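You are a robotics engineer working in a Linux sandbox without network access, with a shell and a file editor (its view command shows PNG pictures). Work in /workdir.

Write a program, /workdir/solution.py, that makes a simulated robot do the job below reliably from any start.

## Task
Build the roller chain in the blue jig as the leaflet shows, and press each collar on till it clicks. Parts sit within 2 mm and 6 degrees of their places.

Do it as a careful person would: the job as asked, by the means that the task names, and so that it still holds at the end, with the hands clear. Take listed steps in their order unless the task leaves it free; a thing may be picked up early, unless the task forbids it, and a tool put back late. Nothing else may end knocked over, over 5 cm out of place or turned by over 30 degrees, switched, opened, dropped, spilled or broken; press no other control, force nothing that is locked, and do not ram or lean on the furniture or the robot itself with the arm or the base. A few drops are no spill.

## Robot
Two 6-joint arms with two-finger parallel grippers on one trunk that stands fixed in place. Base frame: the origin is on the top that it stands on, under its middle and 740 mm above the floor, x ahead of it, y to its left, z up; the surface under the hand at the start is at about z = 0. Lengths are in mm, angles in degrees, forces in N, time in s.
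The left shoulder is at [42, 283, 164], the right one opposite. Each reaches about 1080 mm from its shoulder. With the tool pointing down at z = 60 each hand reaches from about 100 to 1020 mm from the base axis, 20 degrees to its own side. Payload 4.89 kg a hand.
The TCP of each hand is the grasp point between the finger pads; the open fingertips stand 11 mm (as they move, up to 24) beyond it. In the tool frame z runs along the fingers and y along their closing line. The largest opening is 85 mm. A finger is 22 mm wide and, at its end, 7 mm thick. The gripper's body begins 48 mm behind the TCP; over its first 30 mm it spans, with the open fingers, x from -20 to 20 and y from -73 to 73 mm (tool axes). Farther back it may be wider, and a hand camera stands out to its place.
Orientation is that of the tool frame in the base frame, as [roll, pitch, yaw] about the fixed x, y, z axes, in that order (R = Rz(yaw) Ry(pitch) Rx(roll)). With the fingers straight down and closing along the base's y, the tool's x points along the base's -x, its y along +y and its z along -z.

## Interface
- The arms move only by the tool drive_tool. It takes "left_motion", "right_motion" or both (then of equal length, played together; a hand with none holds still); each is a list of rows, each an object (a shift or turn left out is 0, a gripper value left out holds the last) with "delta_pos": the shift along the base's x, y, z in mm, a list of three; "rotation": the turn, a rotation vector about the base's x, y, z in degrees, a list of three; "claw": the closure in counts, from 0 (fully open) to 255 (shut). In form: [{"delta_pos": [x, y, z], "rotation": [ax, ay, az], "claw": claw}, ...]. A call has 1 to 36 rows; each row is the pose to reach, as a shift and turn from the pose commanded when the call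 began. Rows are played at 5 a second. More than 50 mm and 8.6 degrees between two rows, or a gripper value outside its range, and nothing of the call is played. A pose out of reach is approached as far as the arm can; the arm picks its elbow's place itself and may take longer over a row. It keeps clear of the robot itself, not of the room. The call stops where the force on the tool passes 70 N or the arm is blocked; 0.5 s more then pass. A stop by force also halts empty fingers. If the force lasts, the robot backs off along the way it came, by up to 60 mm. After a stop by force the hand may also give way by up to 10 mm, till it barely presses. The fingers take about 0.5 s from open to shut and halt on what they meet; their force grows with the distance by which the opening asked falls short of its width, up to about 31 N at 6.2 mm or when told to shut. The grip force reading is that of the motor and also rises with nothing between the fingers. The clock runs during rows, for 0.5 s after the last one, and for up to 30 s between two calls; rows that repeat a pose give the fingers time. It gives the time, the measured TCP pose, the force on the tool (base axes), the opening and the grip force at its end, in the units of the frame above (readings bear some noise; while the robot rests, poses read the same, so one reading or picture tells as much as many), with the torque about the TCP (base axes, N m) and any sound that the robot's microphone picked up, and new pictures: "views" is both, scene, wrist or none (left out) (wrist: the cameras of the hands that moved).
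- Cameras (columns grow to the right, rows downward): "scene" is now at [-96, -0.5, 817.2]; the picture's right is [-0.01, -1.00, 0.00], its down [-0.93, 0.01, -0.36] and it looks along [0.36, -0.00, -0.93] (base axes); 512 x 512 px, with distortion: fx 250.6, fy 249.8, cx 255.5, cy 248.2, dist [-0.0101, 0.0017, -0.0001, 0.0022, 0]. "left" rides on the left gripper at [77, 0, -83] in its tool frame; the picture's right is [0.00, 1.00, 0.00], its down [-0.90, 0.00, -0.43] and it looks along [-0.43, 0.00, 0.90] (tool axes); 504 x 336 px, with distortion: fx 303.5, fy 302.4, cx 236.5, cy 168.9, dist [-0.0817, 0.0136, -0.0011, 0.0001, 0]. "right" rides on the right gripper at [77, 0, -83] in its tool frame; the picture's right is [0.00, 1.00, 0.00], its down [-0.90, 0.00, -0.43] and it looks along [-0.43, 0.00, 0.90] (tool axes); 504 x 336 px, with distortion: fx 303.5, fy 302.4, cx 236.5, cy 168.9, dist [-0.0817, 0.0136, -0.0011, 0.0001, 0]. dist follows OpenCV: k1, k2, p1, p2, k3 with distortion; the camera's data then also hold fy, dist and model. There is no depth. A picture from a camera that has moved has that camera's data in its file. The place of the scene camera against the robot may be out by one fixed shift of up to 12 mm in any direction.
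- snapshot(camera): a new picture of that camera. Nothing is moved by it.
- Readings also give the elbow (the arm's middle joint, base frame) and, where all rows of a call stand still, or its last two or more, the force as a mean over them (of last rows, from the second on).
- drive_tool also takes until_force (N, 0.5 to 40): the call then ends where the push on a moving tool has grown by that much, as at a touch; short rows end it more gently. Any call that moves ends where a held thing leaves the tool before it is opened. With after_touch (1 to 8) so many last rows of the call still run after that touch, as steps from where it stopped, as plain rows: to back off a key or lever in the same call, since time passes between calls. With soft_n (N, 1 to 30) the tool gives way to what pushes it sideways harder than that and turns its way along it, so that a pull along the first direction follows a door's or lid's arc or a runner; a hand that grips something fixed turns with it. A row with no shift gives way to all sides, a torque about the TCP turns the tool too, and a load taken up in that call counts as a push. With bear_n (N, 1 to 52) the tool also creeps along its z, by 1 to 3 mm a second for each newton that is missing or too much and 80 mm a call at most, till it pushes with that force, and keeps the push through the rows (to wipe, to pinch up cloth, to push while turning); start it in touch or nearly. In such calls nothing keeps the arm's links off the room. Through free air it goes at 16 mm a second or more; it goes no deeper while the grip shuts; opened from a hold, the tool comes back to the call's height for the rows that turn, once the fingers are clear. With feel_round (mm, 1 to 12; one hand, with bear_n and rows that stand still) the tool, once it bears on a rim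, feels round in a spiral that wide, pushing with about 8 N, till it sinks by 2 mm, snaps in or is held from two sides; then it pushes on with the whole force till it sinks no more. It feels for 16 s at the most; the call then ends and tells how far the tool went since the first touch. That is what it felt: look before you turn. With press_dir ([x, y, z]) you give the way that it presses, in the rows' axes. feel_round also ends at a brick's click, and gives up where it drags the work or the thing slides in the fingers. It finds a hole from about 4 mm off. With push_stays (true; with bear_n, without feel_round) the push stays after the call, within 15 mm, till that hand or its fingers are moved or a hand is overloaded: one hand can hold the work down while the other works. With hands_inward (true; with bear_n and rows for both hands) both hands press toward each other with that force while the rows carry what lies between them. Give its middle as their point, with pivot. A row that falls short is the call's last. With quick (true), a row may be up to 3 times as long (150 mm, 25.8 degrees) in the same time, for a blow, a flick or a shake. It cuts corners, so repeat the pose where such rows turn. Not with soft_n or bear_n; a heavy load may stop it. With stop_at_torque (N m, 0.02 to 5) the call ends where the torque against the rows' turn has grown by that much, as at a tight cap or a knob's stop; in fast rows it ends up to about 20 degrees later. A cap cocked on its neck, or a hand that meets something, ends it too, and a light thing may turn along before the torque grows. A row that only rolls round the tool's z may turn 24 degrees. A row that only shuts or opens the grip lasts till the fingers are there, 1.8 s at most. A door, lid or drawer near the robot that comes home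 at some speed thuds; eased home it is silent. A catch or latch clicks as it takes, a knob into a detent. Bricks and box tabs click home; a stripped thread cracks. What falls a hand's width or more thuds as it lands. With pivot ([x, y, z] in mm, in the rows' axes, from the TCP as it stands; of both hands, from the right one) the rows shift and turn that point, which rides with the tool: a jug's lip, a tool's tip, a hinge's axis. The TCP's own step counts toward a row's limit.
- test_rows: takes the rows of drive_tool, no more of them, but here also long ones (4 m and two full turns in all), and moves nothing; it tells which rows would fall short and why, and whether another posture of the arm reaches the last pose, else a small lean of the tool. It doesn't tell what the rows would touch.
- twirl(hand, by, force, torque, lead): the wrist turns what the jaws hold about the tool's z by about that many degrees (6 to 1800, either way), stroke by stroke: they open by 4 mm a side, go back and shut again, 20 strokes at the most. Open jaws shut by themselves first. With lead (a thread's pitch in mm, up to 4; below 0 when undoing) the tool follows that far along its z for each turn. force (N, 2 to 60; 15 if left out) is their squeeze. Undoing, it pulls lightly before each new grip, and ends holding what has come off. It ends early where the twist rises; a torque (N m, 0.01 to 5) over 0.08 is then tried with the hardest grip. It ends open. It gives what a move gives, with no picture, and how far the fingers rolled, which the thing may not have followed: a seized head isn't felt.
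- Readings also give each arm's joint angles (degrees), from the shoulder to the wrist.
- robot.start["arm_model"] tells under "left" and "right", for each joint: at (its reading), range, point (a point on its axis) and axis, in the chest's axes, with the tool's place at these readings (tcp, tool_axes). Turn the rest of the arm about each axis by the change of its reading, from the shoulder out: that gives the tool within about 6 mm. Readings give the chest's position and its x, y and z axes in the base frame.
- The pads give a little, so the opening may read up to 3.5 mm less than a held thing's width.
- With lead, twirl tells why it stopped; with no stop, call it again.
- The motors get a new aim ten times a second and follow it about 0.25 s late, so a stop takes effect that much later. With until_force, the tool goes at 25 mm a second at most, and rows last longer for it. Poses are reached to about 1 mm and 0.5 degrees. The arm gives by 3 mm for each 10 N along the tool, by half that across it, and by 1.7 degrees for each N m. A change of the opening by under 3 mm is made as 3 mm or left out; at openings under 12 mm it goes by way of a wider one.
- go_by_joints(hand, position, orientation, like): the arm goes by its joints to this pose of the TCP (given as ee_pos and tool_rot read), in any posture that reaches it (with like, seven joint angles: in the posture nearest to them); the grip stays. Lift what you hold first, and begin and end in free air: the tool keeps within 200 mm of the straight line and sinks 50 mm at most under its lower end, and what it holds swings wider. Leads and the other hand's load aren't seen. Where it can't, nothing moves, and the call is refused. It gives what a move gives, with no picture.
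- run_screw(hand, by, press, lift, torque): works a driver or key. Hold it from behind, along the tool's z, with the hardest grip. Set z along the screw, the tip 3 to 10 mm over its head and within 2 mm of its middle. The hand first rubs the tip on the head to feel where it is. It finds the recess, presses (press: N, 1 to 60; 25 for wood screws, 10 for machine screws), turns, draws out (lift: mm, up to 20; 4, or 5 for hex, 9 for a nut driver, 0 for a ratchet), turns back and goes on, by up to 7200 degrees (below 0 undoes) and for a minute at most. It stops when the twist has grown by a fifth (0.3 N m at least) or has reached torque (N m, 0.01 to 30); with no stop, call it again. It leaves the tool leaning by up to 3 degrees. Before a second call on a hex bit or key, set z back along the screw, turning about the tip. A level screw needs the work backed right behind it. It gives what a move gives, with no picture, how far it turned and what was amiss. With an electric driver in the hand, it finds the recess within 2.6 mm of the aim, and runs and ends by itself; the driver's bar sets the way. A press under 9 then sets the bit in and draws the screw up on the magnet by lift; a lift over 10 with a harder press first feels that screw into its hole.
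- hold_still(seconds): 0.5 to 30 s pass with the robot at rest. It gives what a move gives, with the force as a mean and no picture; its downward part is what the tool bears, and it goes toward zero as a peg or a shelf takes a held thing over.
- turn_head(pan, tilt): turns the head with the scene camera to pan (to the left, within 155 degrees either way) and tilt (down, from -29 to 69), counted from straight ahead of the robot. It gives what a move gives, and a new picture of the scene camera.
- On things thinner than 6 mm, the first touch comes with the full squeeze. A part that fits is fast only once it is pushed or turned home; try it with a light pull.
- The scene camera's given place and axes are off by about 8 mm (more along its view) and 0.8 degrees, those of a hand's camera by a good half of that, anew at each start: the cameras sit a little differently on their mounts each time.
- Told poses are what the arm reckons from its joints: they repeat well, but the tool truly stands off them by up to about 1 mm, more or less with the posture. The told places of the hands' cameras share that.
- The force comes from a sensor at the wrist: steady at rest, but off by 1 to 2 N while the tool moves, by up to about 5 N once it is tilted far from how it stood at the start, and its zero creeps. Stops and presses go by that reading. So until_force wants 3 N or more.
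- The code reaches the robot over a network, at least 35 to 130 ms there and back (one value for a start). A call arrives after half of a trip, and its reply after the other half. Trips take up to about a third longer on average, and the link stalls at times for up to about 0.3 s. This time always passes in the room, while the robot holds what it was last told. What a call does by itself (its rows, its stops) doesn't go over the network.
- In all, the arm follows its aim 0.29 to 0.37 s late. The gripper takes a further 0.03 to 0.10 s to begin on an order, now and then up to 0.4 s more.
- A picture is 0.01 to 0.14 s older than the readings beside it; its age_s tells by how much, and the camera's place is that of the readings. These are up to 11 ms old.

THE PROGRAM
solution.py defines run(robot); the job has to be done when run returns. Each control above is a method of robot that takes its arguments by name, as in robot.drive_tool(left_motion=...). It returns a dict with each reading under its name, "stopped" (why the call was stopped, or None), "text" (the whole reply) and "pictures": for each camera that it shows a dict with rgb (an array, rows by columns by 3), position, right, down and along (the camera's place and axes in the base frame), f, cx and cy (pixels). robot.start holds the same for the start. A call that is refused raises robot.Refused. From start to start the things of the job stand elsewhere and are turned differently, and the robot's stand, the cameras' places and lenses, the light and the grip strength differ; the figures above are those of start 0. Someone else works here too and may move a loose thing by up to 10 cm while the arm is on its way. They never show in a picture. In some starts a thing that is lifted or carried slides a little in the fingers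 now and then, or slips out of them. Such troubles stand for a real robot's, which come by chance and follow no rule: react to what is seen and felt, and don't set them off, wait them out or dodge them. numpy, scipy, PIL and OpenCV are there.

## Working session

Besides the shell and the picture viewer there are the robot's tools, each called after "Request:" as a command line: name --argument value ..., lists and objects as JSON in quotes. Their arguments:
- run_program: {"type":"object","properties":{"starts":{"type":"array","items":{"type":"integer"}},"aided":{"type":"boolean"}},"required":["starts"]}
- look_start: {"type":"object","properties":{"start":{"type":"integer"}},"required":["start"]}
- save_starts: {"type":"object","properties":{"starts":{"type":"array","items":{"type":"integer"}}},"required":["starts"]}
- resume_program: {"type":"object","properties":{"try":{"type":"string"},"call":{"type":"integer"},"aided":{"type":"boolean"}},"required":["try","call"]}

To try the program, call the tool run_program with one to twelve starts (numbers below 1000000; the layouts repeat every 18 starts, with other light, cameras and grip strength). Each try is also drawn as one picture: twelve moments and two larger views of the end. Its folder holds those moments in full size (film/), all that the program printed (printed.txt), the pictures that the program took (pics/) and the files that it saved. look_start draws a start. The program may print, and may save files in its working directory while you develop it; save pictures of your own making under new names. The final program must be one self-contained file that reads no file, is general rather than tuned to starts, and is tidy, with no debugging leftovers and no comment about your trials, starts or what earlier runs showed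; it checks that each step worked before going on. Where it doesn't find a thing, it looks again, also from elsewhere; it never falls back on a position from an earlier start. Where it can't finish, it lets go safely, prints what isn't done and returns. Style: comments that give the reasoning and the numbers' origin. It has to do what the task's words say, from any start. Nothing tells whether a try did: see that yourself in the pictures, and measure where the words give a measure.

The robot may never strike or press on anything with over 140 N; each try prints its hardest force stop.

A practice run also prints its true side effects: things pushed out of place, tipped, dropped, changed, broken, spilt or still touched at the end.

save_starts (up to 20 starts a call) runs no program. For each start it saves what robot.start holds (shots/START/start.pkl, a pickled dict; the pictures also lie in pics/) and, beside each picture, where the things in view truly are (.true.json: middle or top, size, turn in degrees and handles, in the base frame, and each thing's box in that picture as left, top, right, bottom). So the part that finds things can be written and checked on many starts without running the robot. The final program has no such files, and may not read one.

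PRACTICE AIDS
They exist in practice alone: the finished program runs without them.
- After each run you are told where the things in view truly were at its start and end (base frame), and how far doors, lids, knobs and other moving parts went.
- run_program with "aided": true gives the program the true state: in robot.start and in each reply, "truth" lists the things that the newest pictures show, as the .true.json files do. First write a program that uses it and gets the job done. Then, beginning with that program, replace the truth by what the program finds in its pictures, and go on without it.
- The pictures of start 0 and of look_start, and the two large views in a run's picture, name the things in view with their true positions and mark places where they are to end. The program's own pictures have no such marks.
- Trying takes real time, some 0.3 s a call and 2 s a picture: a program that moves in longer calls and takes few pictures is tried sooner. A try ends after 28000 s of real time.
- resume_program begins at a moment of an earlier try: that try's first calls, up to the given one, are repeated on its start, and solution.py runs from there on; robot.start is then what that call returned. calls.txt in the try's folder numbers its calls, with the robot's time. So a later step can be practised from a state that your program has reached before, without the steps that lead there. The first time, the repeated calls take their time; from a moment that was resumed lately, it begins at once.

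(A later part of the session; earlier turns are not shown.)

```bash
cd /workdir; cat src/g_motion.py src/h_grasp.py
```

```text
# ---------------------------------------------------------------------------------------------
# Moving
# ---------------------------------------------------------------------------------------------

class Trouble(Exception):
    """A step went wrong in a way that looking again and trying again may mend."""


class Slipped(Trouble):
    pass


class NoWay(Trouble):
    pass


class GiveUp(Exception):
    pass


COMFORT = 25.0  # room that is as good as any more
IDLE_SWING = 65.0
CLEAR_Z = 68.0  # pins in the jig reach up to 54.5 mm
HOVER_Z = 90.0  # of the TCP, so that the fingertips pass over them


def claw_for(opening):
    """From the openings that the gripper reads at these counts."""
    return round(float(np.interp(opening, (0, 8.5, 18.2, 25.3, 35, 52, 85), (255, 229, 200, 180, 150, 100, 0))))


def between(a, b, step):
    """Poses from just after a to b, within a row's limits of 50 mm and 8.6 degrees."""
    count = math.ceil(max(np.linalg.norm(b[:3] - a[:3]) / step, np.linalg.norm(b[3:] - a[3:]) / 7.8, 0.5))
    return list(np.linspace(a, b, count + 1)[1:])


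class Arms:
    """One arm works at a time, while the other is parked."""

    def __init__(self, robot):
        self.robot, self.reply, self.bench, self.hand = robot, robot.start, None, "right"
        self.cameras = {hand: Camera() for hand in SIDE}
        self.aims = {hand: self.tool(hand) for hand in SIDE}
        self.holding, self.clicked = None, False
        self.idle = {hand: np.concatenate([*arm_balls(hand, parked(hand, IDLE_SWING)), HEAD_MOUNT]) for hand in SIDE}

    def tool(self, hand=None):
        """The measured place and axes of a hand."""
        hand = hand or self.hand
        return (np.array(self.reply[f"{hand}_ee_pos"], float),
                Rotation.from_euler("xyz", self.reply[f"{hand}_tool_rot"], degrees=True).as_matrix())

    @property
    def pose(self):
        return unwound(self.hand, pose_of(*self.aims[self.hand]))

    @property
    def width(self):
        return self.reply[f"{self.hand}_width"]

    @property
    def picture(self):
        return Picture(self.reply["pictures"][self.hand], self.cameras[self.hand], self.tool(), self.width)

    def room(self, hand, pose):
        return self.bench.room(hand, pose, self.idle[OTHER[hand]])

    def play(self, poses, opening=None, look=False, touch=None, bear=None):
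        """Drives through poses; with touch, until the push has grown by that, and tells if it did.

        With bear, the tool keeps pushing down with that force.
        """
        hand = self.hand
        # The arm follows a third of a second late: repeat the last pose, for a sharp picture.
        poses = poses + [poses[-1]] * 2
        while poses:
            # Twenty rows turn by less than 180 degrees, so their rotation vectors don't wrap.
            count = 36 if touch else 20
            now, poses = poses[:count], poses[count:]
            place, axes = self.aims[hand]
            rows = [{"delta_pos": (pose[:3] - place).tolist(),
                     "rotation": Rotation.from_matrix(tool_axes(pose) @ axes.T).as_rotvec(degrees=True).tolist(),
                     **({} if opening is None else {"claw": claw_for(opening)})} for pose in now]
            options = {"until_force": touch} if touch else {"bear_n": bear, "press_dir": [0, 0, -1]} if bear else {}
            try:
                self.reply = self.robot.drive_tool(**{f"{hand}_motion": rows}, **options,
                                                   views="wrist" if look and not poses else "none")
            except self.robot.Refused as refusal:
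                self.aims[hand] = self.tool()
                raise Trouble(f"a move was refused ({refusal})") from refusal
            self.clicked |= any(word in line for line in self.reply["text"].splitlines() if line.startswith("heard")
                                for word in ("snap", "click"))
            stopped, short = self.reply["stopped"], "out of reach" in self.reply["text"]
            # Rows count from the commanded pose, which is known exactly unless the call was cut short.
            # The arm comes to rest within 0.5 mm of it, so a greater miss is an error in that reckoning.
            astray = not poses and np.linalg.norm(self.tool()[0] - now[-1][:3]) > 1.0
            pushed = np.linalg.norm(self.reply[f"{hand}_wrist_force"]) > 3
            unknown = stopped or short or bear or (astray and not pushed)
            self.aims[hand] = self.tool() if unknown else (now[-1][:3], tool_axes(now[-1]))
            if self.holding and self.width < self.holding - 3:
                self.holding = None
                raise Slipped("the part slipped out of the fingers")
            if stopped and touch and "as much as was asked" in stopped:
                return True
            if stopped or short:
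                raise Trouble(stopped or "a pose was out of reach")
        return False

    def go(self, *stops, step=45.0, **options):
        """Straight lines through the stops, with a pause at each so that no corner is cut."""
        poses, last = [], self.pose
        for stop in stops:
            poses += between(last, stop, step) + [stop]
            last = stop
        return self.play(poses[:-1], **options)

    def route(self, goal, lowest):
        """Stops on the shortest roomy way to goal that runs no lower than lowest."""
        hand, start, goal = self.hand, self.pose, unwound(self.hand, goal)
        up, over = (at_height(pose, max(pose[2], lowest)) for pose in (start, goal))
        wish = min(COMFORT, self.room(hand, up), self.room(hand, over)) - 2

        @cache
        def penalty(a, b):
            room = min(self.room(hand, pose) for pose in between(stops[a], stops[b], 25))
            return 40 * max(0.0, wish - room) if room >= min(wish, 4) else math.inf

        stops = [up, over]
        if penalty(0, 1) > 0:
            places = product((-90, 0, 70, 140), range(-300, 301, 100), (min(up[2], over[2]), 300))
            detours = (unwound(hand, make_pose(self.bench.jig[0] + place, *end[3:])) for place in places for end in (up, over))
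            stops += [pose for pose in detours if self.room(hand, pose) > wish]
        # A degree takes as long as 5 mm, a stop as 60 mm. Only the legs of the best way so far are checked.
        spots = np.array(stops) * (1, 1, 1, 5, 5)
        lengths = np.linalg.norm(spots[:, None] - spots, axis=2) + 60
        costs = lengths.copy()
        for _ in range(1500):
            before, chain = dijkstra(costs, indices=0, return_predecessors=True)[1], [1]
            if before[1] < 0:
                break
            while chain[0] != 0:
                chain.insert(0, before[chain[0]])
            leg = next((leg for leg in pairwise(chain) if costs[leg] < lengths[leg] + penalty(*leg)), None)
            if leg is None:
                way = [start, *(stops[k] for k in chain), goal]
                return [b for a, b in pairwise(way) if not np.allclose(a, b, atol=0.5)] or [goal]
            costs[leg] += penalty(*leg)
        raise NoWay("there is no free way")

    def travel(self, goal, lowest=HOVER_Z, **options):
        self.go(*self.route(goal, lowest), step=35.0 if self.holding else 45.0, **options)

    def rise(self, z=HOVER_Z, **options):
        self.go(at_height(self.pose, max(self.pose[2], z)), **options)

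    def swing(self, hand, to):
        """Turns a parked arm about its base."""
        self.hand = hand
        swings = np.linspace(SIDE[hand] * self.pose[3], to, 13)
        self.play([parked(hand, swing) for swing in swings[1:]])

    def wake(self):
        """Parks both hands, which start over the leaflets: straight up first."""
        for self.hand in SIDE:
            self.go(at_height(self.pose, max(self.pose[2], 420)), unwound(self.hand, parked(self.hand, 0)), opening=85)

    def use(self, hand):
        """Both arms can't be swung inward at once, so they change over by way of straight ahead."""
        if hand != self.hand:
            self.travel(parked(self.hand, 0))
            self.swing(hand, 0)
            self.swing(OTHER[hand], IDLE_SWING)
            self.hand = hand

    def grip(self, width, narrowest):
        """Shuts the fingers on something that should be so wide; the pads give by up to 3.5 mm."""
        self.play([self.pose] * 2, opening=0)
        if not narrowest - 3.5 < self.width < width + 2.5:
            raise Trouble(f"the fingers closed to {self.width:.0f} mm, not {width:.0f}")
        self.holding = self.width

    def release(self, opening):
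        self.holding = None
        self.play([self.pose] * 2, opening=opening)


# ---------------------------------------------------------------------------------------------
# Ways to take a part and to put it down
# ---------------------------------------------------------------------------------------------

WIDTH = {"pin": 2 * SHANK_RADIUS, "plate": 18.5, "link": 18.5, "collar": 2 * COLLAR_RADIUS}
# Fingertips over the part's floor: a pin is held above its centre of weight. They would ride up over a plate
# that they overlap by under 3 mm, so for a plate they are aimed to just bear on its floor.
TIPS = {"pin": 24.0, "plate": -0.5, "link": 7.0, "collar": 1.8}
SLACK = {"pin": 4.0, "plate": 0.8, "link": 4.0, "collar": 2.3}  # how much higher they may be and still hold
PITCH_RANGE = (-42.0, 55.0)  # beyond it the camera or the housing opposite comes too near the mat


@dataclass
class Grasp:
    pose: np.ndarray
    width: float
    opening: float
    cost: float
    exact: bool  # good enough to build with; else the part is first set aside on the mat
    rights: bool = True  # else a lying pin can only be moved to where it can be stood up
    hand: str = ""


def grasp_pose(point, yaw, pitch, shift, tips, width, slack=math.inf):
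    """Fingers round a point, moved by shift along their width, their lowest corner at height tips.

    Leaning pads reach far down only near that corner: at the point, their edge is at most slack above it.
    """
    axes, low = tool_axes(make_pose(point, yaw, pitch)), math.copysign(11, pitch)
    corner = point - (shift + low) * axes[:, 0]
    corner += axes[:, 2] * (tips - corner[2]) / axes[2, 2]
    rise = gap(corner, point) * abs(math.tan(math.radians(pitch)))
    if rise > slack:
        corner[:2] += (point - corner)[:2] * (1 - slack / rise)
    return make_pose(corner + low * axes[:, 0] - tip_reach(width) * axes[:, 2], yaw, pitch)


def grasps_of(part):
    if part.lying:
        return [*righting_grasps(part), *(moving_grasps(part) if part.kind == "pin" else ())]
    # Only on the mat or the rest is a part's height known well enough to build with at once.
    exact = part.lean < 1 and (abs(part.floor) < 1 or (part.kind == "plate" and abs(part.floor - REST_TOP) < 1))
    return round_grasps(part, exact) if part.kind in ROUND else long_grasps(part, exact)


def round_grasps(part, exact):
    """From any side; in a tight place with the part off the pads' middle, or with the tool leaning."""
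    width, lifts = WIDTH[part.kind], (0, 7) if part.kind == "pin" else (0,)
    upright = product((0,), (0, 5, -5), lifts, (10, 6))
    leaning = [(pitch, 6 * np.sign(pitch), 0, 8) for pitch in (8, -8, 15, -15, 30, -30, 42)]
    for (pitch, shift, lift, spare), yaw in product([*upright, *leaning], range(0, 360, 15)):
        pose = grasp_pose(part.middle, yaw, pitch, shift, part.floor + TIPS[part.kind] + lift, width, SLACK[part.kind])
        # A pin's fingers open wider than its head, so that they clear it in a pocket's rim too.
        yield Grasp(pose, width, max(width, 2 * HEAD_RADIUS) + spare, abs(pitch) + abs(shift) + lift + 10 - spare,
                    exact and pitch == 0)


def long_grasps(part, exact):
    """By the waist if there is room, else with the tool leaning away, by one eye or by both ends."""
    def grasp(along, yaw, pitch, width, opening, cost, exact=False):
        point = part.middle + along * part.axes[:, 0]
        # On a part that leans on something, the tips lie flush with its underside.
        slope = math.degrees(math.asin(part.axes[:, 2] @ heading(yaw)))
        tips = max(part.floor, point[2] - HEIGHT[kind] / 2 - 11 * abs(part.axes[2, 0])) + TIPS[kind]
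        slack = SLACK[kind] if pitch and width != WIDTH[kind] else math.inf
        return Grasp(grasp_pose(point, yaw, pitch + slope, 0, tips, width, slack), width, opening, cost, exact)

    kind, ahead, level = part.kind, bearing(part.axes[:, 0]), part.lean < 1
    for yaw, pitch in product((ahead, ahead + 180), (0, 5, -5, 15, -15, 25, -25, 38, -38)):
        # The pads meet the hollow waist with their two edges, and the higher one would ride up over a plate.
        if kind == "link" or pitch == 0:
            yield grasp(0, yaw, pitch, WIDTH[kind], 31, 3 * abs(pitch), exact and abs(pitch) < 10)
        if level:
            yield grasp(0, yaw + 90, pitch, LENGTH, 85, 20 + abs(pitch))
        # Taken askew, a part turns square to the pads as they shut.
        for side, askew in product((1, -1), (0, 20, -20, 35, -35) if level else (0,)):
            yield grasp(side * PITCH / 2, yaw + askew, pitch, 2 * EYE_RADIUS, 33 + abs(askew) / 2,
                        30 + abs(pitch) + 2 * abs(askew))


def righting_grasps(part):
    """Across a part on its side, with the tool leaning so that it can swing the part upright."""
    kind, ahead = part.kind, bearing(part.axes[:, 2])
    width = WIDTH[kind] if kind in ROUND else LENGTH
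    point = part.origin + 28 * part.axes[:, 2] if kind == "pin" else part.middle
    for yaw, pitch, aside, spare in product((ahead, ahead + 180), (-35, 50, -25, -10, 25, 0), (0, 4, -4), (11, 7)):
        # The pads' lowest corners reach under the point, which so lies equally far from both their edges.
        inset = (point[2] - part.floor) / (abs(math.sin(math.radians(pitch))) + math.cos(math.radians(pitch)))
        pose = grasp_pose(point, yaw, pitch, aside - np.sign(pitch) * max(0.0, 11 - inset), part.floor + 0.8, width)
        needed = upright_pitch(squared(part.into(pose[:3], tool_axes(pose))))
        # Let go within 40 degrees of upright, any part but a pin falls the right way.
        short = abs(needed - np.clip(needed, *PITCH_RANGE))
        if short < (12 if kind == "pin" else 40):
            yield Grasp(pose, width, min(85, width + spare), short + 2 * abs(aside) + 11 - spare, False)


def moving_grasps(pin):
    """Where a lying pin can't be swung upright, it is moved first: by its shank, its head or both its ends."""
    holds = [*((along, 0, 0, WIDTH["pin"]) for along in (28, 17, 37, 44)), (-5, 0, 0, 2 * HEAD_RADIUS),
             *((HEIGHT["pin"] / 2, 90, shift, HEIGHT["pin"]) for shift in (0, 7, -7))]
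    for (along, turned, shift, width), flip, pitch, spare in product(holds, (0, 180), (0, 20, -20), (11, 6)):
        pose = grasp_pose(pin.origin + along * pin.axes[:, 2], bearing(pin.axes[:, 2]) + turned + flip, pitch, shift,
                          pin.floor + 0.8, width, slack=2.0)
        yield Grasp(pose, width, width + spare, 100 + abs(along - 25) + abs(shift) + abs(pitch) + 11 - spare, False, False)


def squared(held):
    """A part in the tool frame, as the flat pads centre it and turn it square to themselves."""
    closing = np.array([0.0, 1.0, 0.0])
    if held.kind in ROUND and abs(held.axes[1, 2]) < 0.7:
        across = closing - held.axes[:, 2] * held.axes[1, 2]
    else:
        nearest = np.argmax(abs(held.axes[1]))
        across = held.axes[:, nearest] * np.sign(held.axes[1, nearest])
    held = held.moved(-closing * held.middle[1], np.degrees(np.cross(across / np.linalg.norm(across), closing)))
    # All but a pin are the same either way up.
    flip = held.kind != "pin" and abs(wrap(upright_pitch(held) - np.mean(PITCH_RANGE))) > 90
    return held.moved(np.zeros(3), 180 * flip * closing)


def upright_pitch(held):
    """The tool's pitch at which the held part stands upright."""
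    return math.degrees(math.atan2(held.axes[0, 2], -held.axes[2, 2]))


def hanging(held, pitch):
    """The held part about the TCP, with the tool at yaw 0 and that pitch."""
    return held.out_of(np.zeros(3), tool_axes(make_pose((0, 0, 0), 0, pitch)))


def seating_poses(held, seat):
    """The poses that put the held part on its seat, either way round."""
    pitch = upright_pitch(held)
    level = hanging(held, pitch)
    first = bearing(seat.axes[:, 0]) - (0 if held.kind in ROUND else bearing(level.axes[:, 0]))
    return [make_pose(seat.origin - turn(UP, yaw) @ level.origin, yaw, pitch)
            for yaw in first + np.arange(0, 360, 30 if held.kind in ROUND else 180)]
```

```bash
cd /workdir; sed -n 1,260p src/i_job.py
```

```text
# ---------------------------------------------------------------------------------------------
# The job
# ---------------------------------------------------------------------------------------------

# The leaflet's steps, as each part's seat in the jig's frame.
SEATS = [Part(kind, np.array([x, 0.0, z]), np.eye(3)) for kind, places, z in (
    ("pin", POCKETS, POCKET_FLOOR), ("plate", (-50, 50), JIG_TOP), ("link", (-100, 0, 100), 18.2),
    ("plate", (-50, 50), 38.3), ("collar", POCKETS, 42.4)) for x in places]
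NEEDED = Counter(seat.kind for seat in SEATS)
PIN_TOP = POCKET_FLOOR + HEIGHT["pin"]
TRIES = 30  # steps for one seat, which include clearing the jig and standing parts up
LOOKS = 110  # searching views for one seat: enough to go over the whole mat twice


def cramp(room):
    """What it costs to have only so much room."""
    return max(0.0, COMFORT - room) ** 2 / 5 if room > 2 else math.inf


def like(pose, others, distance, angle):
    """How many of the other poses are within that distance and that yaw of this one."""
    return sum(np.linalg.norm(pose[:3] - other[:3]) < distance and abs(wrap(pose[3] - other[3])) < angle for other in others)


class Job:
    def __init__(self, robot):
        self.robot, self.arms = robot, Arms(robot)
        self.bench = self.cells = self.mat = self.unsearched = None
        self.held = self.grasp = None  # the part in the tool frame, and how it was taken
        self.jigs, self.used_views, self.failed_views, self.failed_grasps = {}, [], [], []
        self.filled, self.clicks = [], {}  # seats, and for each collar that was pressed whether it clicked
        self.looks_left = LOOKS
        self.shaken = False  # something has fallen near the jig

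    # ----- Getting to know the bench -----

    def prepare(self):
        arms = self.arms
        arms.wake()
        scene, jig = self.find_jig()
        self.bench = arms.bench = Bench(scene, jig)
        # The left arm goes first: it has no wall beside it, and the wall's place isn't yet sure.
        arms.swing("right", IDLE_SWING)
        arms.hand = "left"
        pictures = self.calibrate(jig)
        align(scene, self.jigs["left"])
        self.bench = arms.bench = Bench(scene, self.jigs["left"])
        self.cells = self.bench.points[::8, ::8]
        x, y = self.cells[..., 0], self.cells[..., 1]
        # Parts may lie anywhere on the mat before the leaflets, even just inside the fence.
        self.mat = (x > 10) & (x < 580) & (y < self.bench.jig[0][1] + 430)
        for leaflet in self.bench.leaflets:
            self.mat &= leaflet.distance(self.cells) > 0
        self.unsearched = 1.0 * self.mat
        for picture in pictures:
            self.note(picture)
        arms.use("right")
        for picture in self.calibrate(self.jigs["left"]):
            self.note(picture)

    def find_jig(self):
        pan, tilt = self.robot.start["head pan, tilt"]
        for looks in ((), (pan - 20, tilt - 8), (pan + 20, tilt - 8), (0, 50)):
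            reply = self.robot.turn_head(pan=looks[0], tilt=looks[1]) if looks else self.robot.snapshot(camera="scene")
            scene = Picture(reply["pictures"]["scene"], Camera())
            balance([scene])
            jig = find_jig(scene, (50, -600), (600, 400))
            if jig:
                return scene, jig
        raise GiveUp("the jig wasn't found")

    def calibrate(self, jig):
        """Looks at the jig from three sides, and from places far apart along it, which fixes its yaw."""
        arms, hand = self.arms, self.arms.hand
        side, pictures = SIDE[hand], []
        views = ((20, 0, 200, 0), (0, -130 * side, 110, 0), (0, 130 * side, 110, 0), (0, 40 * side, 110, 90 * side),
                 (0, 0, 110, -90 * side))
        for lift in (0, 30):
            for x, y, z, yaw in views:
                nearby = (make_pose(jig[0] + (x + dx, y + dy * side, z + lift), yaw + turned)
                          for dx, dy, turned in sorted(product((0, 25, 50), range(0, 201, 25), (0, 20, -20)),
                                                       key=lambda shift: np.abs(shift).sum()))
                view = next((pose for pose in nearby if arms.room(hand, pose) > 20), None)
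                if view is not None:
                    arms.travel(view, lowest=110, look=True)
                    pictures.append(arms.picture)
            if len(pictures) >= 3:
                self.jigs[hand], agreement = calibrate(pictures, jig)
                if agreement > 0.7:
                    return pictures
        raise GiveUp(f"the {hand} hand's camera couldn't be calibrated on the jig")

    def view_quality(self, pose):
        """How well each cell shows from a pose: best a little ahead of the point under the camera."""
        best = pose[:3] - 10 * heading(pose[3])
        return np.exp(-((self.cells[..., :2] - best[:2]) ** 2).sum(2) / (0.85 * pose[2]) ** 2)

    def note(self, picture, close_to=None):
        seen, bare = self.bench.note(picture, close_to)
        empty = cv2.erode(bare.astype(np.uint8), disc(6))[::8, ::8] > 0
        quality = self.view_quality(pose_of(*picture.tool))
        self.unsearched *= np.where(empty, 0, 1 - quality * np.where(seen[::8, ::8], 0.9, 0.3))

    def suspect(self, place):
        """A part has gone from here, and is most likely near."""
        near = np.exp(-((self.cells[..., :2] - place[:2]) ** 2).sum(2) / 130 ** 2)
        self.unsearched = np.maximum(self.unsearched, self.mat * 3 * near)

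    def search(self):
        """Looks where most is still unseen, until all parts are known or nothing is left to see."""
        arms, bench = self.arms, self.bench
        while self.looks_left and NEEDED - Counter(part.kind for part in bench.trusted() + bench.built):
            views = []
            for x, y, yaw in product((120, 190, 260, 330, 400, 460), self.cells[0, ::4, 1], range(0, 360, 45)):
                pose = make_pose((x, y, 220), yaw)
                ahead = (self.cells - pose[:3]) @ heading(yaw)
                gain = (self.unsearched * self.view_quality(pose) * (ahead > -85)).sum()
                gain *= 0.3 ** like(pose, self.used_views, 40, 30)
                for hand in SIDE:
                    way = gap(pose, arms.pose) + 2 * abs(unwound(hand, pose)[3] - arms.pose[3]) if hand == arms.hand else 3000
                    if gain > 2:
                        views.append((gain / (1500 + way), hand, pose))
            views.sort(key=lambda view: -view[0])
            hand, pose = next(((hand, pose) for _, hand, pose in views if arms.room(hand, pose) > 20), (None, None))
            if hand is None:
                return
            self.used_views.append(pose)
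            self.looks_left -= 1
            with suppress(NoWay):
                arms.use(hand)
                arms.travel(pose, opening=85, look=True)
                self.note(arms.picture)

    # ----- Taking a part -----

    def seating(self, hand, held, seat, yaw):
        """The cost and the pose of the best way to seat the held part, coming from that yaw."""
        return min(((cramp(self.arms.room(hand, pose)) + abs(unwound(hand, pose)[3] - yaw) / 60, pose)
                    for pose in seating_poses(held, seat.out_of(*self.jigs[hand]))), key=lambda way: way[0])

    def best_grasp(self, part, seat, hands=tuple(SIDE), least=1.0):
        """Weighs the room for arm and fingers, a change of hands and a detour over the mat."""
        arms, relief = self.arms, Relief(self.bench, part.middle, part)
        options = []
        for grasp in grasps_of(part):
            room = relief.room(grasp.pose, grasp.opening)
            if room < least:
                continue
            grasp.cost += 2 * max(0.0, 8 - max(room, 0)) ** 1.5
            grasp.cost += 30 * like(grasp.pose, self.failed_grasps, 15, 25)
            for hand in hands:
                turning = abs(unwound(hand, grasp.pose)[3] - arms.pose[3]) / 30 if hand == arms.hand else 25
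                options.append(replace(grasp, hand=hand, cost=grasp.cost + turning))
        best = None
        for grasp in sorted(options, key=lambda grasp: grasp.cost):
            if best and grasp.cost > best.cost:
                break
            grasp.cost += cramp(min(arms.room(grasp.hand, at_height(grasp.pose, z)) for z in (grasp.pose[2], 70, 120)))
            if grasp.cost < (best.cost if best else math.inf) and seat:
                held = part.into(grasp.pose[:3], tool_axes(grasp.pose))
                extra = self.seating(grasp.hand, held, seat, unwound(grasp.hand, grasp.pose)[3])[0] if grasp.exact else math.inf
                grasp.exact, grasp.cost = extra < 80, grasp.cost + min(extra, 80)
            if grasp.cost < (best.cost if best else math.inf):
                best = grasp
        return best

    def look_at(self, part, grasp, z):
        """A close look, from as nearly over the grasp as room and a clear sight allow.

        Gives the picture, and the part if it is found in it.
        """
        arms, bench = self.arms, self.bench
        arms.use(grasp.hand)
        relief, best = Relief(bench, part.middle, part), (math.inf, None)
        aside, lower = (0, 20, -20, 45, -45, 70, -70), (0, -40) if z > HOVER_Z + 40 else (0, 30)
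        offsets = np.array(list(product(aside, aside, lower, range(-180, 180, 30), {0, grasp.pose[4]})))
        for offset in sorted(offsets, key=lambda offset: abs(offset).sum()):
            pose, cost = make_pose((*part.middle[:2], z), grasp.pose[3]) + offset, abs(offset).sum() / 10
            if cost < best[0]:
                cost += cramp(arms.room(grasp.hand, pose)) + 20 * like(pose, self.failed_views, 50, 50)
            if cost < best[0]:
                view = bench.overviews[-1].foreseen((pose[:3], tool_axes(pose)), grasp.opening)
                cost += 80 * (relief.hidden(part, view.eye) + 1 - view.shows(part.body, border=15).mean())
                best = (cost, pose) if cost < best[0] else best
        if best[1] is None:
            raise Trouble(f"there is no room to look at the {part.kind}")
        arms.travel(best[1], opening=grasp.opening, look=True)
        self.failed_views.append(best[1])
        picture = arms.picture
        self.note(picture, close_to=part.middle)
        again = [other for other in bench.loose if other.kind == part.kind and gap(other.middle, part.middle) < 25]
        return picture, min(again, key=lambda other: gap(other.middle, part.middle), default=None)

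    def examine(self, part, seat):
        """The part as measured from close by."""
        bench = self.bench

        def plan():
            # What hasn't been seen from close by counts as an obstacle, so the fingers' room is no bar yet.
            grasp = self.best_grasp(part, seat, least=-math.inf)
            if grasp is None:
                bench.refuted.append(part)
                raise Trouble(f"the {part.kind} is out of reach")
            return grasp

        earlier = list(self.failed_views)
        far, found = self.look_at(part, plan(), 190)
        if found:
            part = found
            near, found = self.look_at(part, plan(), HOVER_Z)
            bench.loose = [other for other in bench.loose if other is not found]
            found = measure([far, near], found or part, bench.floors(part))
        if not found or found.score < 0.55:
            bench.refuted.append(part)
            self.suspect(part.middle)
            raise Trouble(f"the {part.kind} isn't where it was")
        self.failed_views = earlier
        bench.loose.append(found)
        return found

    def drag(self, part):
        """Frees a part that can't be gripped: the shut fingertips bear on it and draw it toward free mat."""
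        arms, relief, body = self.arms, Relief(self.bench, part.middle, part), part.body
        near = body[np.linalg.norm(body[:, :2] - part.middle[:2], axis=1) < 26]
        top = near[near[:, 2] > near[:, 2].max() - 1].mean(0)

        def cost(start, shift):
            steps = np.linspace(0 * shift, shift, 5)
            fingers = sum(max(0.0, 4 - relief.room(start + (*step, 0, 0) - (0, 0, 2, 0, 0), 0)) for step in steps)
            bumps = sum(np.mean(relief.clearance(body + step, part.floor + 2) < 1) for step in steps[1:])
            space = relief.clearance(body + shift, 1).clip(0, 20)
            # A plate on its edge topples if it is drawn sideways.
            endways = abs(part.axes[:, 0] @ shift) * (part.kind == "plate" and part.lying)
            return 3 * fingers + 60 * bumps - space.min() - space.mean() + endways + abs(start[4]) + np.linalg.norm(shift) / 10

        starts = [unwound(arms.hand, grasp_pose(top, yaw, pitch, -7 * np.sign(pitch), top[2], 0, slack=0.5))
                  for yaw, pitch in product(range(0, 360, 30), (0, 15, -15, 35, -35))]
        starts = [start for start in starts if min(arms.room(arms.hand, at_height(start, z)) for z in (start[2], 90)) > 4]
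        shifts = [length * heading(way) for length, way in product((25, 45), range(0, 360, 30))]
        ways = sorted(product(starts, shifts), key=lambda way: cost(*way))
        start, shift = next((way for way in ways if arms.room(arms.hand, way[0] + (*way[1], 0, 0)) > 4), (None, None))
        if start is None:
            raise Trouble(f"there is no room to take the {part.kind}")
        self.failed_grasps = [pose for pose in self.failed_grasps if gap(pose, part.middle) > 60]
        arms.travel(at_height(start, start[2] + 10), opening=0)
        if arms.go(at_height(start, start[2] - 14), step=2.5, touch=4) and arms.tool()[0][2] < start[2] + 4:
            arms.play([arms.pose] * 3 + between(arms.pose, arms.pose + (*shift, 0, 0), 4), bear=6)
        arms.rise()
        self.bench.loose.remove(part)
        self.bench.loose.append(part.moved(shift / 2))

    def take(self, part, seat):
        """Picks the part up, for that seat if there is one."""
        arms, bench = self.arms, self.bench
        part = self.examine(part, seat)
        grasp = self.best_grasp(part, seat, [arms.hand])
        if grasp is None or sum(gap(pose, part.middle) < 40 for pose in self.failed_grasps) >= 3:
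            self.drag(part)
            raise Trouble(f"the {part.kind} had to be drawn free")
        pose = unwound(arms.hand, grasp.pose)
```

```bash
cd /workdir; sed -n 260,500p src/i_job.py; cat src/z_dev.py; cat res.py
```

```text
        pose = unwound(arms.hand, grasp.pose)
        arms.travel(at_height(pose, pose[2] + HEIGHT[part.kind] + 15), opening=grasp.opening)
        self.failed_grasps.append(pose)
        # A floor that was only estimated is felt for.
        if arms.go(at_height(pose, pose[2] - 5 * (part.floor > 1 and not grasp.exact)), step=5, touch=5):
            # Fingers that met a floor but are well down the part's sides can still lift it.
            short = arms.tool()[0][2] - pose[2]
            tips = pose[2] + short + (finger_points(grasp.width) @ tool_axes(pose)[2]).min()
            if short > 3 and (short > 8 or tips > part.body[:, 2].max() - 2):
                raise Trouble(f"the fingers met something on the way to the {part.kind}")
            grasp.exact &= short <= 3
        try:
            arms.grip(grasp.width, grasp.width if grasp.exact else min(grasp.width, WIDTH[part.kind]))
        except Trouble:
            arms.release(grasp.opening)
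            raise
        bench.loose.remove(part)
        self.held, self.grasp = squared(part.into(*arms.tool())), grasp

    # ----- Putting it down -----

    @property
    def carrying_height(self):
        return max(HOVER_Z, CLEAR_Z + np.linalg.norm(self.held.body[:, ::2], axis=1).max()
                   if abs(self.grasp.pose[4]) > 10 else CLEAR_Z + self.held.body[:, 2].max())

    def free_place(self, pitch):
        """The nearest pose that puts the held part on free mat, where the left arm reaches it well."""
        def can_be_stood_up(pose):
            grasp = self.best_grasp(settled(self.held.out_of(pose[:3], tool_axes(pose))), None, least=6)
            return grasp is not None and grasp.rights and grasp.cost < 70

        arms, bench, level = self.arms, self.bench, hanging(self.held, pitch)
        fingers = finger_points(arms.width) @ tool_axes(make_pose((0, 0, 0), 0, pitch))[2]
        height = -min(level.floor, fingers.min())
        space = cv2.distanceTransform(bench.bare.astype(np.uint8), cv2.DIST_L2, 5)[::8, ::8] * bench.CELL
        for other in bench.loose:
            space = np.minimum(space, np.linalg.norm(self.cells[..., None, :2] - other.body[::4, :2], axis=3).min(2))
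        space -= 0 if level.kind in ROUND else PITCH / 2
        costs = np.linalg.norm(self.cells - arms.pose[:3] * (1, 1, 0), axis=2) + 12 * np.maximum(0, 55 - space)
        for spot in self.cells[space > 25][np.argsort(costs[space > 25])]:
            if min(arms.room("left", make_pose(spot + 30 * UP, yaw)) for yaw in (0, -90)) < COMFORT:
                continue
            poses = [unwound(arms.hand, make_pose(spot + height * UP - turn(UP, yaw) @ (level.middle * (1, 1, 0)), yaw, pitch))
                     for yaw in arms.pose[3] + np.arange(0, 360, 20)]
            poses = [pose for pose in poses if min(arms.room(arms.hand, at_height(pose, z)) for z in (height, 120)) > 18]
            relief = Relief(bench, spot) if poses else None
            for pose in sorted(poses, key=lambda pose: abs(pose[3] - arms.pose[3])):
                if relief.room(pose, self.grasp.opening) > 6 and (not level.lying or can_be_stood_up(pose)):
                    return pose
        return None

    def set_aside(self):
        """Stands the held part upright on the mat; where the arm can't lean so far, it is only moved."""
        arms, pitch = self.arms, float(np.clip(upright_pitch(self.held), *PITCH_RANGE))
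        pitches = (pitch, 0.8 * pitch, self.grasp.pose[4]) if self.grasp.rights else (self.grasp.pose[4],)
        pose = next((pose for pose in map(self.free_place, pitches) if pose is not None), None)
        if pose is None:
            raise Trouble("there is no free place on the mat")
        arms.travel(at_height(pose, pose[2] + 14), self.carrying_height)
        arms.go(at_height(pose, pose[2] - 8), step=2.5, touch=4)
        self.bench.loose.append(settled(self.held.out_of(*arms.tool())))
        self.let_go()
        arms.rise()

    def let_go(self):
        """A grasp counts as failed until it has brought its part to a place."""
        self.arms.release(self.grasp.opening)
        self.failed_grasps.pop()

    def has_slid(self):
        """Whether the newest picture shows the held part elsewhere in the fingers than it was taken."""
        picture = self.arms.picture
        expected = self.held.out_of(*picture.tool)
        found = fit_part([picture], expected, (2, 0.4, 0.3, 0, 4, 0.5), (5, 3, 2, 1.5), picture.tool[1])
        moved = np.linalg.norm(picture.pixels(found.body) - picture.pixels(expected.body), axis=1)
        return found.score < 0.55 or moved.mean() > 4

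    def insert(self, seat):
        """Lowers the held part on to its seat by feel and lets go, unless it has slid or won't go on."""
        arms, kind = self.arms, self.held.kind
        pose = unwound(arms.hand, self.seating(arms.hand, self.held, seat, arms.pose[3])[1])
        way_in = JIG_TOP - POCKET_FLOOR if kind == "pin" else PIN_TOP - seat.origin[2]
        arms.clicked = False
        try:
            arms.travel(at_height(pose, self.carrying_height), self.carrying_height, look=True)
            if self.has_slid():
                raise Trouble(f"the {kind} has slid in the fingers")
            # The part's place is least sure along the fingers' width, so a miss is sought there first.
            for shift in ((0, 0), (1, 0), (-1, 0), (0, 0.8), (0, -0.8), (2, 0), (-2, 0)):
                aim = pose + np.r_[tool_axes(pose)[:, :2] @ shift * (0.8 if kind == "pin" else 1.3), 0, 0]
                over = at_height(aim, pose[2] + way_in + 5)
                arms.go(over)
                arms.go(at_height(aim, pose[2] - 2), step=3, touch=6)
                # A pin that missed stands 3.8 mm higher, on the pocket's rim; the others 12 mm or more.
                if arms.tool()[0][2] - pose[2] < (2.6 if kind == "pin" else 4):
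                    break
                arms.rise(over[2])
            else:
                raise Trouble(f"the {kind} wouldn't go on to its seat")
            self.let_go()
        except Slipped:
            # Lost over its seat, it may have dropped on to it.
            if gap(arms.pose, pose) > 30:
                raise
            self.shaken = True
        arms.rise()
        arms.go(at_height(pose, HOVER_Z), opening=self.grasp.opening, look=True)
        if not self.sits(seat):
            raise Slipped(f"the {kind} isn't on its seat")
        self.set_filled([*self.filled, seat])

    def sits(self, seat):
        """Whether the newest picture shows a part on that seat."""
        picture, target = self.arms.picture, seat.out_of(*self.jigs[self.arms.hand])
        found = fit_part([picture], target, (1.5, 1.5, 0, 0, 0, 0 if seat.kind in ROUND else 2), (4, 3, 2, 1.5))
        # An empty pocket or a bare pin has round edges too, but not the part's colour.
        colour = picture.at(picture.colour(COLOUR[seat.kind]), found.origin + FACE[seat.kind] @ found.axes.T)
        return found.score > 0.58 and colour.mean() > 0.5 and gap(found.origin, target.origin) < 2.2

    def set_filled(self, seats):
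        self.filled, self.bench.built = seats, [seat.out_of(*self.bench.jig) for seat in seats]
        self.looks_left = LOOKS

    def over(self, seat):
        """A roomy pose over a seat for the working hand, turned as little as need be."""
        arms = self.arms
        place = seat.out_of(*self.jigs[arms.hand]).origin
        poses = [unwound(arms.hand, make_pose((*place[:2], HOVER_Z), arms.pose[3] + turned)) for turned in range(0, 360, 30)]
        return min(poses, key=lambda pose: cramp(arms.room(arms.hand, pose)) + abs(pose[3] - arms.pose[3]) / 30)

    def check_pins(self):
        """A falling part may have knocked over a pin that no plate holds yet."""
        for seat in self.filled:
            held = any(other.kind == "plate" and gap(other.origin, seat.origin) < PITCH for other in self.filled)
            if seat.kind == "pin" and not held:
                self.arms.travel(self.over(seat), opening=85, look=True)
                if not self.sits(seat):
                    self.set_filled([other for other in self.filled if other is not seat])
                    self.suspect(self.arms.pose)
        self.shaken = False

    def press(self, seat):
        """A gripped collar slides in the pads before it clicks, so the fingertips push on its top."""
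        arms = self.arms
        pose = at_height(self.over(seat), seat.top[2] + tip_reach(0))
        # Collars click at about 21 N; 40 N is the most that a touch may be set to.
        for force in (30, 36, 40):
            if arms.clicked:
                break
            arms.travel(at_height(pose, pose[2] + 10), opening=2 * SHANK_RADIUS + 3)
            # The arm gives 0.3 mm for each N, so the aim lies that much deeper.
            arms.go(at_height(pose, pose[2] - 0.3 * force - 4), step=1.5, touch=force)
            arms.rise()
        self.clicks[seat] = arms.clicked

    # ----- The steps -----

    def handiest(self, parts, seat):
        def cost(part):
            grasp = self.best_grasp(part, seat, least=-math.inf)
            unsure = 200 * (1 - part.score) + 100 * self.bench.doubt(part)
            return grasp.cost + gap(part.middle, self.arms.pose) / 40 + unsure if grasp else math.inf
        return min(parts, key=cost)

    def work_on(self, seat):
        """Does the next thing that this seat needs."""
        arms, bench = self.arms, self.bench
        if arms.holding:
            return self.set_aside()
        if seat in self.filled:
            return self.press(seat)
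        self.search()
        if not any(part.kind == seat.kind for part in bench.trusted()):
            self.unsearched = 1.0 * self.mat
            self.search()
        wanted = {other.kind for other in SEATS if other not in self.filled}
        blocking = [part for part in bench.trusted() if part.kind in wanted and bench.in_the_way(part)]
        parts = [part for part in bench.loose if part.kind == seat.kind]
        if blocking:
            self.take(self.handiest(blocking, None), None)
        elif self.shaken:
            self.check_pins()
        elif parts:
            self.take(self.handiest(parts, seat), seat)
            if self.grasp.exact:
                self.insert(seat)
        else:
            raise GiveUp(f"no {seat.kind} was found")

    def build(self):
        """Works on the first seat of the leaflet that isn't done, until none is left."""
        tries = Counter()
        while seat := next((seat for seat in SEATS if seat not in (self.clicks if seat.kind == "collar" else self.filled)), None):
            tries[seat] += 1
            if tries[seat] > TRIES:
                raise GiveUp(f"a {seat.kind} couldn't be put in")
            try:
                self.work_on(seat)
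            except Trouble as trouble:
                print(f"Trying again, as {trouble}.")
                if isinstance(trouble, Slipped):
                    self.suspect(self.arms.pose)
                    self.shaken |= gap(self.arms.pose, self.bench.jig[0]) < 200
                    if self.held.kind == "plate":
                        self.bench.plate_falls.append(self.arms.pose)
                with suppress(Trouble):
                    self.arms.rise()

    def finish(self):
        """Puts down what is still held, if need be right where the hand is, and parks."""
        arms = self.arms
        with suppress(Trouble):
            if arms.holding:
                self.set_aside()
        with suppress(Trouble):
            if arms.holding:
                arms.go(at_height(arms.pose, 10), step=4, touch=4)
        with suppress(Trouble):
            if arms.holding:
                arms.release(self.grasp.opening)
            arms.rise()
            if self.bench:
                arms.travel(parked(arms.hand, 0))


def run(robot):
    job = Job(robot)
    try:
        job.prepare()
        job.build()
    except (GiveUp, Trouble) as reason:
        print(f"Not done: {reason}.")
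    job.finish()
    print(f"{len(job.filled)} of {len(SEATS)} parts are in, and {sum(job.clicks.values())} of {NEEDED['collar']} collars clicked.")


# ======== development wrapper ========
import pickle, traceback, time as _time
np.set_printoptions(precision=1, suppress=True, linewidth=200)
LOG = []
def log(*a):
    LOG.append(' '.join(str(x) for x in a))
def _f(x):
    if isinstance(x, Part): return f"{x.kind}{x.middle.round(1).tolist()} y{bearing(x.axes[:,0]):.0f} l{x.lean:.0f} s{x.score:.2f}"
    if isinstance(x, Grasp): return f"G({x.hand} {x.pose.round(1).tolist()} o{x.opening} c{x.cost:.0f} {'E' if x.exact else 'rough'})"
    if isinstance(x, np.ndarray): return str(x.round(1).tolist())
    if isinstance(x, Picture): return 'pic'
    if isinstance(x, (tuple, list)): return '(' + ', '.join(_f(y) for y in x) + ')'
    if isinstance(x, float): return f'{x:.2f}'
    return str(x)
LIMIT = [560]; CALLS = [0]; JOB = []; FRESH = [False]; RNG = []; DROP = 0.0
def dump():
    import copy
    j = copy.copy(JOB[0]); j.robot = None; j.arms = copy.copy(j.arms); j.arms.robot = None
    if j.bench is None: return
    j.bench = j.arms.bench = copy.copy(j.bench); j.bench.overviews = []
    def plain(o):
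        if type(o).__module__ == __name__ or type(o).__name__ in ('Job', 'Arms', 'Bench', 'Leaflet', 'Part', 'Camera', 'Grasp'):
            return ('__obj__', type(o).__name__, plain(o.__dict__))
        if isinstance(o, dict): return {k: plain(v) for k, v in o.items() if k != 'pictures' and isinstance(k, str)}
        if type(o) in (list, tuple): return type(o)(plain(v) for v in o)
        return o
    import gzip
    with gzip.open(f's{CALLS[0]:03d}.pkl.gz', 'wb', 1) as f: pickle.dump(plain(j), f)
def _held(): return _f(JOB[0].held) + ' ' + _f(JOB[0].grasp)
def _wrap(owner, name, args=True):
    fn = getattr(owner, name) if isinstance(owner, type) else owner[name]
    def w(*a, **k):
        b = a[1:] if isinstance(owner, type) else a
        try: r = fn(*a, **k)
        except Exception as e:
            log(f"#{CALLS[0]} {name}", _f(b) if args else '', 'RAISED', repr(e)); dump(); raise
        if name == 'take': FRESH[0] = True
        log(f"#{CALLS[0]} {name}", _f(b) if args else '', '->', _held() if name == 'take' else _f(r)); return r
    setattr(owner, name, w) if isinstance(owner, type) else owner.__setitem__(name, w)
for _n in ('look_at', 'take', 'drag', 'set_aside', 'has_slid', 'insert', 'sits', 'press', 'handiest', 'check_pins'): _wrap(Job, _n)
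for _n in ('measure', 'calibrate'): _wrap(globals(), _n, False)
class Spy:
    def __init__(s, r): s.r, s.start, s.Refused, s.n = r, r.start, r.Refused, 0
    def __getattr__(s, n):
        def f(**k):
            h = 'left' if 'left_motion' in k else 'right'
            s.n += 1
            if s.n == LIMIT[0]: raise GiveUp('dev limit')
            drop = n == 'drive_tool' and JOB[0].arms.holding and FRESH[0] and 'until_force' not in k and len(k[h + '_motion']) > 4
            if drop: FRESH[0] = False
            if drop and RNG[0].random() < DROP:
                rows = k[h + '_motion']; m = int(RNG[0].integers(3, min(len(rows), 11)))
                rows = [dict(r) for r in rows[:m + 2]]
                for r in rows[m - 1:]: r['claw'] = claw_for(min(85, JOB[0].arms.holding + 12))
                s.r.drive_tool(**{h + '_motion': rows}, views='none')
                L = dict(s.r.drive_tool(**{h + '_motion': [{'claw': 255}] * 4}, views='wrist')); CALLS[0] += 2
                L['stopped'] = 'injected'; log('DROPPED', JOB[0].held.kind, [(t['centre'], t['yaw'], t['tilt']) for t in L.get('truth', []) if JOB[0].held.kind in t['name'] and 'centre' in t and gap(t['centre'], L[h + '_ee_pos']) < 100 and t['name'][-4:] not in ('rest', 'oard')])
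            else:
                L = getattr(s.r, n)(**k); CALLS[0] += 1
            extra = [l[:130] for l in L['text'].split('\n') if l.startswith('heard') or 'out of reach' in l or (l.startswith('stopped') and 'as much as was asked' not in l)]
            if n == 'drive_tool':
                log(f"   #{CALLS[0]} t{L['time']:.0f} {h[0]} n{len(k[h+'_motion'])}", L[h + '_ee_pos'], f"y{wrap(L[h+'_tool_rot'][2]-180):.0f} w{L[h+'_width']}", 'F' + str(L[h + '_wrist_force']) if 'until_force' in k or 'bear_n' in k else '', 'TOUCH' if L['stopped'] else '', 'PIC' if L.get('pictures') else '', *extra)
            if L.get('pictures'):
                pickle.dump({'L': L, 'cams': {h: c.__dict__ for h, c in JOB[0].arms.cameras.items()}}, open(f'c{CALLS[0]:03d}.pkl', 'wb'))
            return L
        return f
_init = Job.__init__
def _init2(self, robot): JOB.append(self); _init(self, robot)
Job.__init__ = _init2
_print = print
def print(*a):
    log('PRINT', *a)
    if 'Trying' not in a[0]: _print(f'#{CALLS[0]}', *a)
_run = run
def run(robot):
    RNG.append(np.random.default_rng(int(1000 * np.abs(robot.start['left_ee_pos']).sum())))
    try: _run(Spy(robot))
    except Exception: log(traceback.format_exc()); _print(traceback.format_exc()[-600:])
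    finally:
        open('log.txt', 'w').write('\n'.join(LOG))
        j = JOB[0]; _print('time', j.arms.reply['time'], 'calls', CALLS[0])
        pickle.dump({'jigs': j.jigs, 'cams': {h: c.__dict__ for h, c in j.arms.cameras.items()}}, open('cal.pkl', 'wb'))
# res.py DROP SEATS RUN:N ...: dev solution that goes on from the saved state sN of RUN
import sys,gzip,pickle,base64,subprocess
from off import *
ALL=[]
for arg in sys.argv[3:]:
    run,n=arg.split(':'); n=int(n)
    S=pickle.load(gzip.open(f'runs/{run}/s{n:03d}.pkl.gz'))
    for h,c in S[2]['arms'][2]['cameras'].items():
        if 'gains' not in c[2]: c[2]['gains'],c[2]['tint']=gains_of(run,h)
    ALL.append((n,S))
S=ALL
subprocess.run(['./mk.sh',sys.argv[1]])
blob=base64.b64encode(gzip.compress(pickle.dumps(S))).decode()
open('solution.py','a').write('''
BLOB="%s"
def _run(robot):
    import base64,gzip
    def un(o):
        if type(o) is tuple and len(o)==3 and isinstance(o[0],str) and o[0]=='__obj__':
            x=object.__new__(globals()[o[1]]); x.__dict__.update(un(o[2])); return x
        if isinstance(o,dict): return {k:un(v) for k,v in o.items()}
        if type(o) in (list,tuple): return type(o)(un(v) for v in o)
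        return o
    CALLS[0],old=min(un(pickle.loads(gzip.decompress(base64.b64decode(BLOB)))),key=lambda a:sum(np.linalg.norm(a[1].arms.tool(h)[0]-robot.start[h+'_ee_pos']) for h in SIDE)); job=Job(robot)
    arms=job.arms; arms.hand=old.arms.hand; arms.cameras=old.arms.cameras
    job.bench=arms.bench=old.bench; job.bench.refuted=[]; job.bench.plate_falls=[arms.pose]
    for k in ('cells','mat','unsearched','jigs'): setattr(job,k,getattr(old,k))
    same=lambda a:next(s for s in SEATS if np.allclose(s.origin,a.origin))
    job.set_filled([same(s) for s in old.filled])
    job.clicks={s:True for s in job.filled if s.kind=='collar'}
    arms.rise(220,opening=85,look=True); job.bench.overviews=[arms.picture]*1
    for l in job.bench.leaflets: l.refine=lambda pictures:None
    job.suspect(arms.pose); job.note(arms.picture)
    STOP=len(job.filled)+%d
    if STOP<15:
        for s in SEATS[STOP:]: 
            if s.kind=='collar': job.clicks[s]=True
        del SEATS[STOP:]
    try: job.build()
    except (GiveUp,Trouble) as reason: print(f"Not done: {reason}.")
    job.finish(); print(f'{len(job.filled)} in')
def dump(): pass
LIMIT[0]=40
''' % (blob,int(sys.argv[2])))
```

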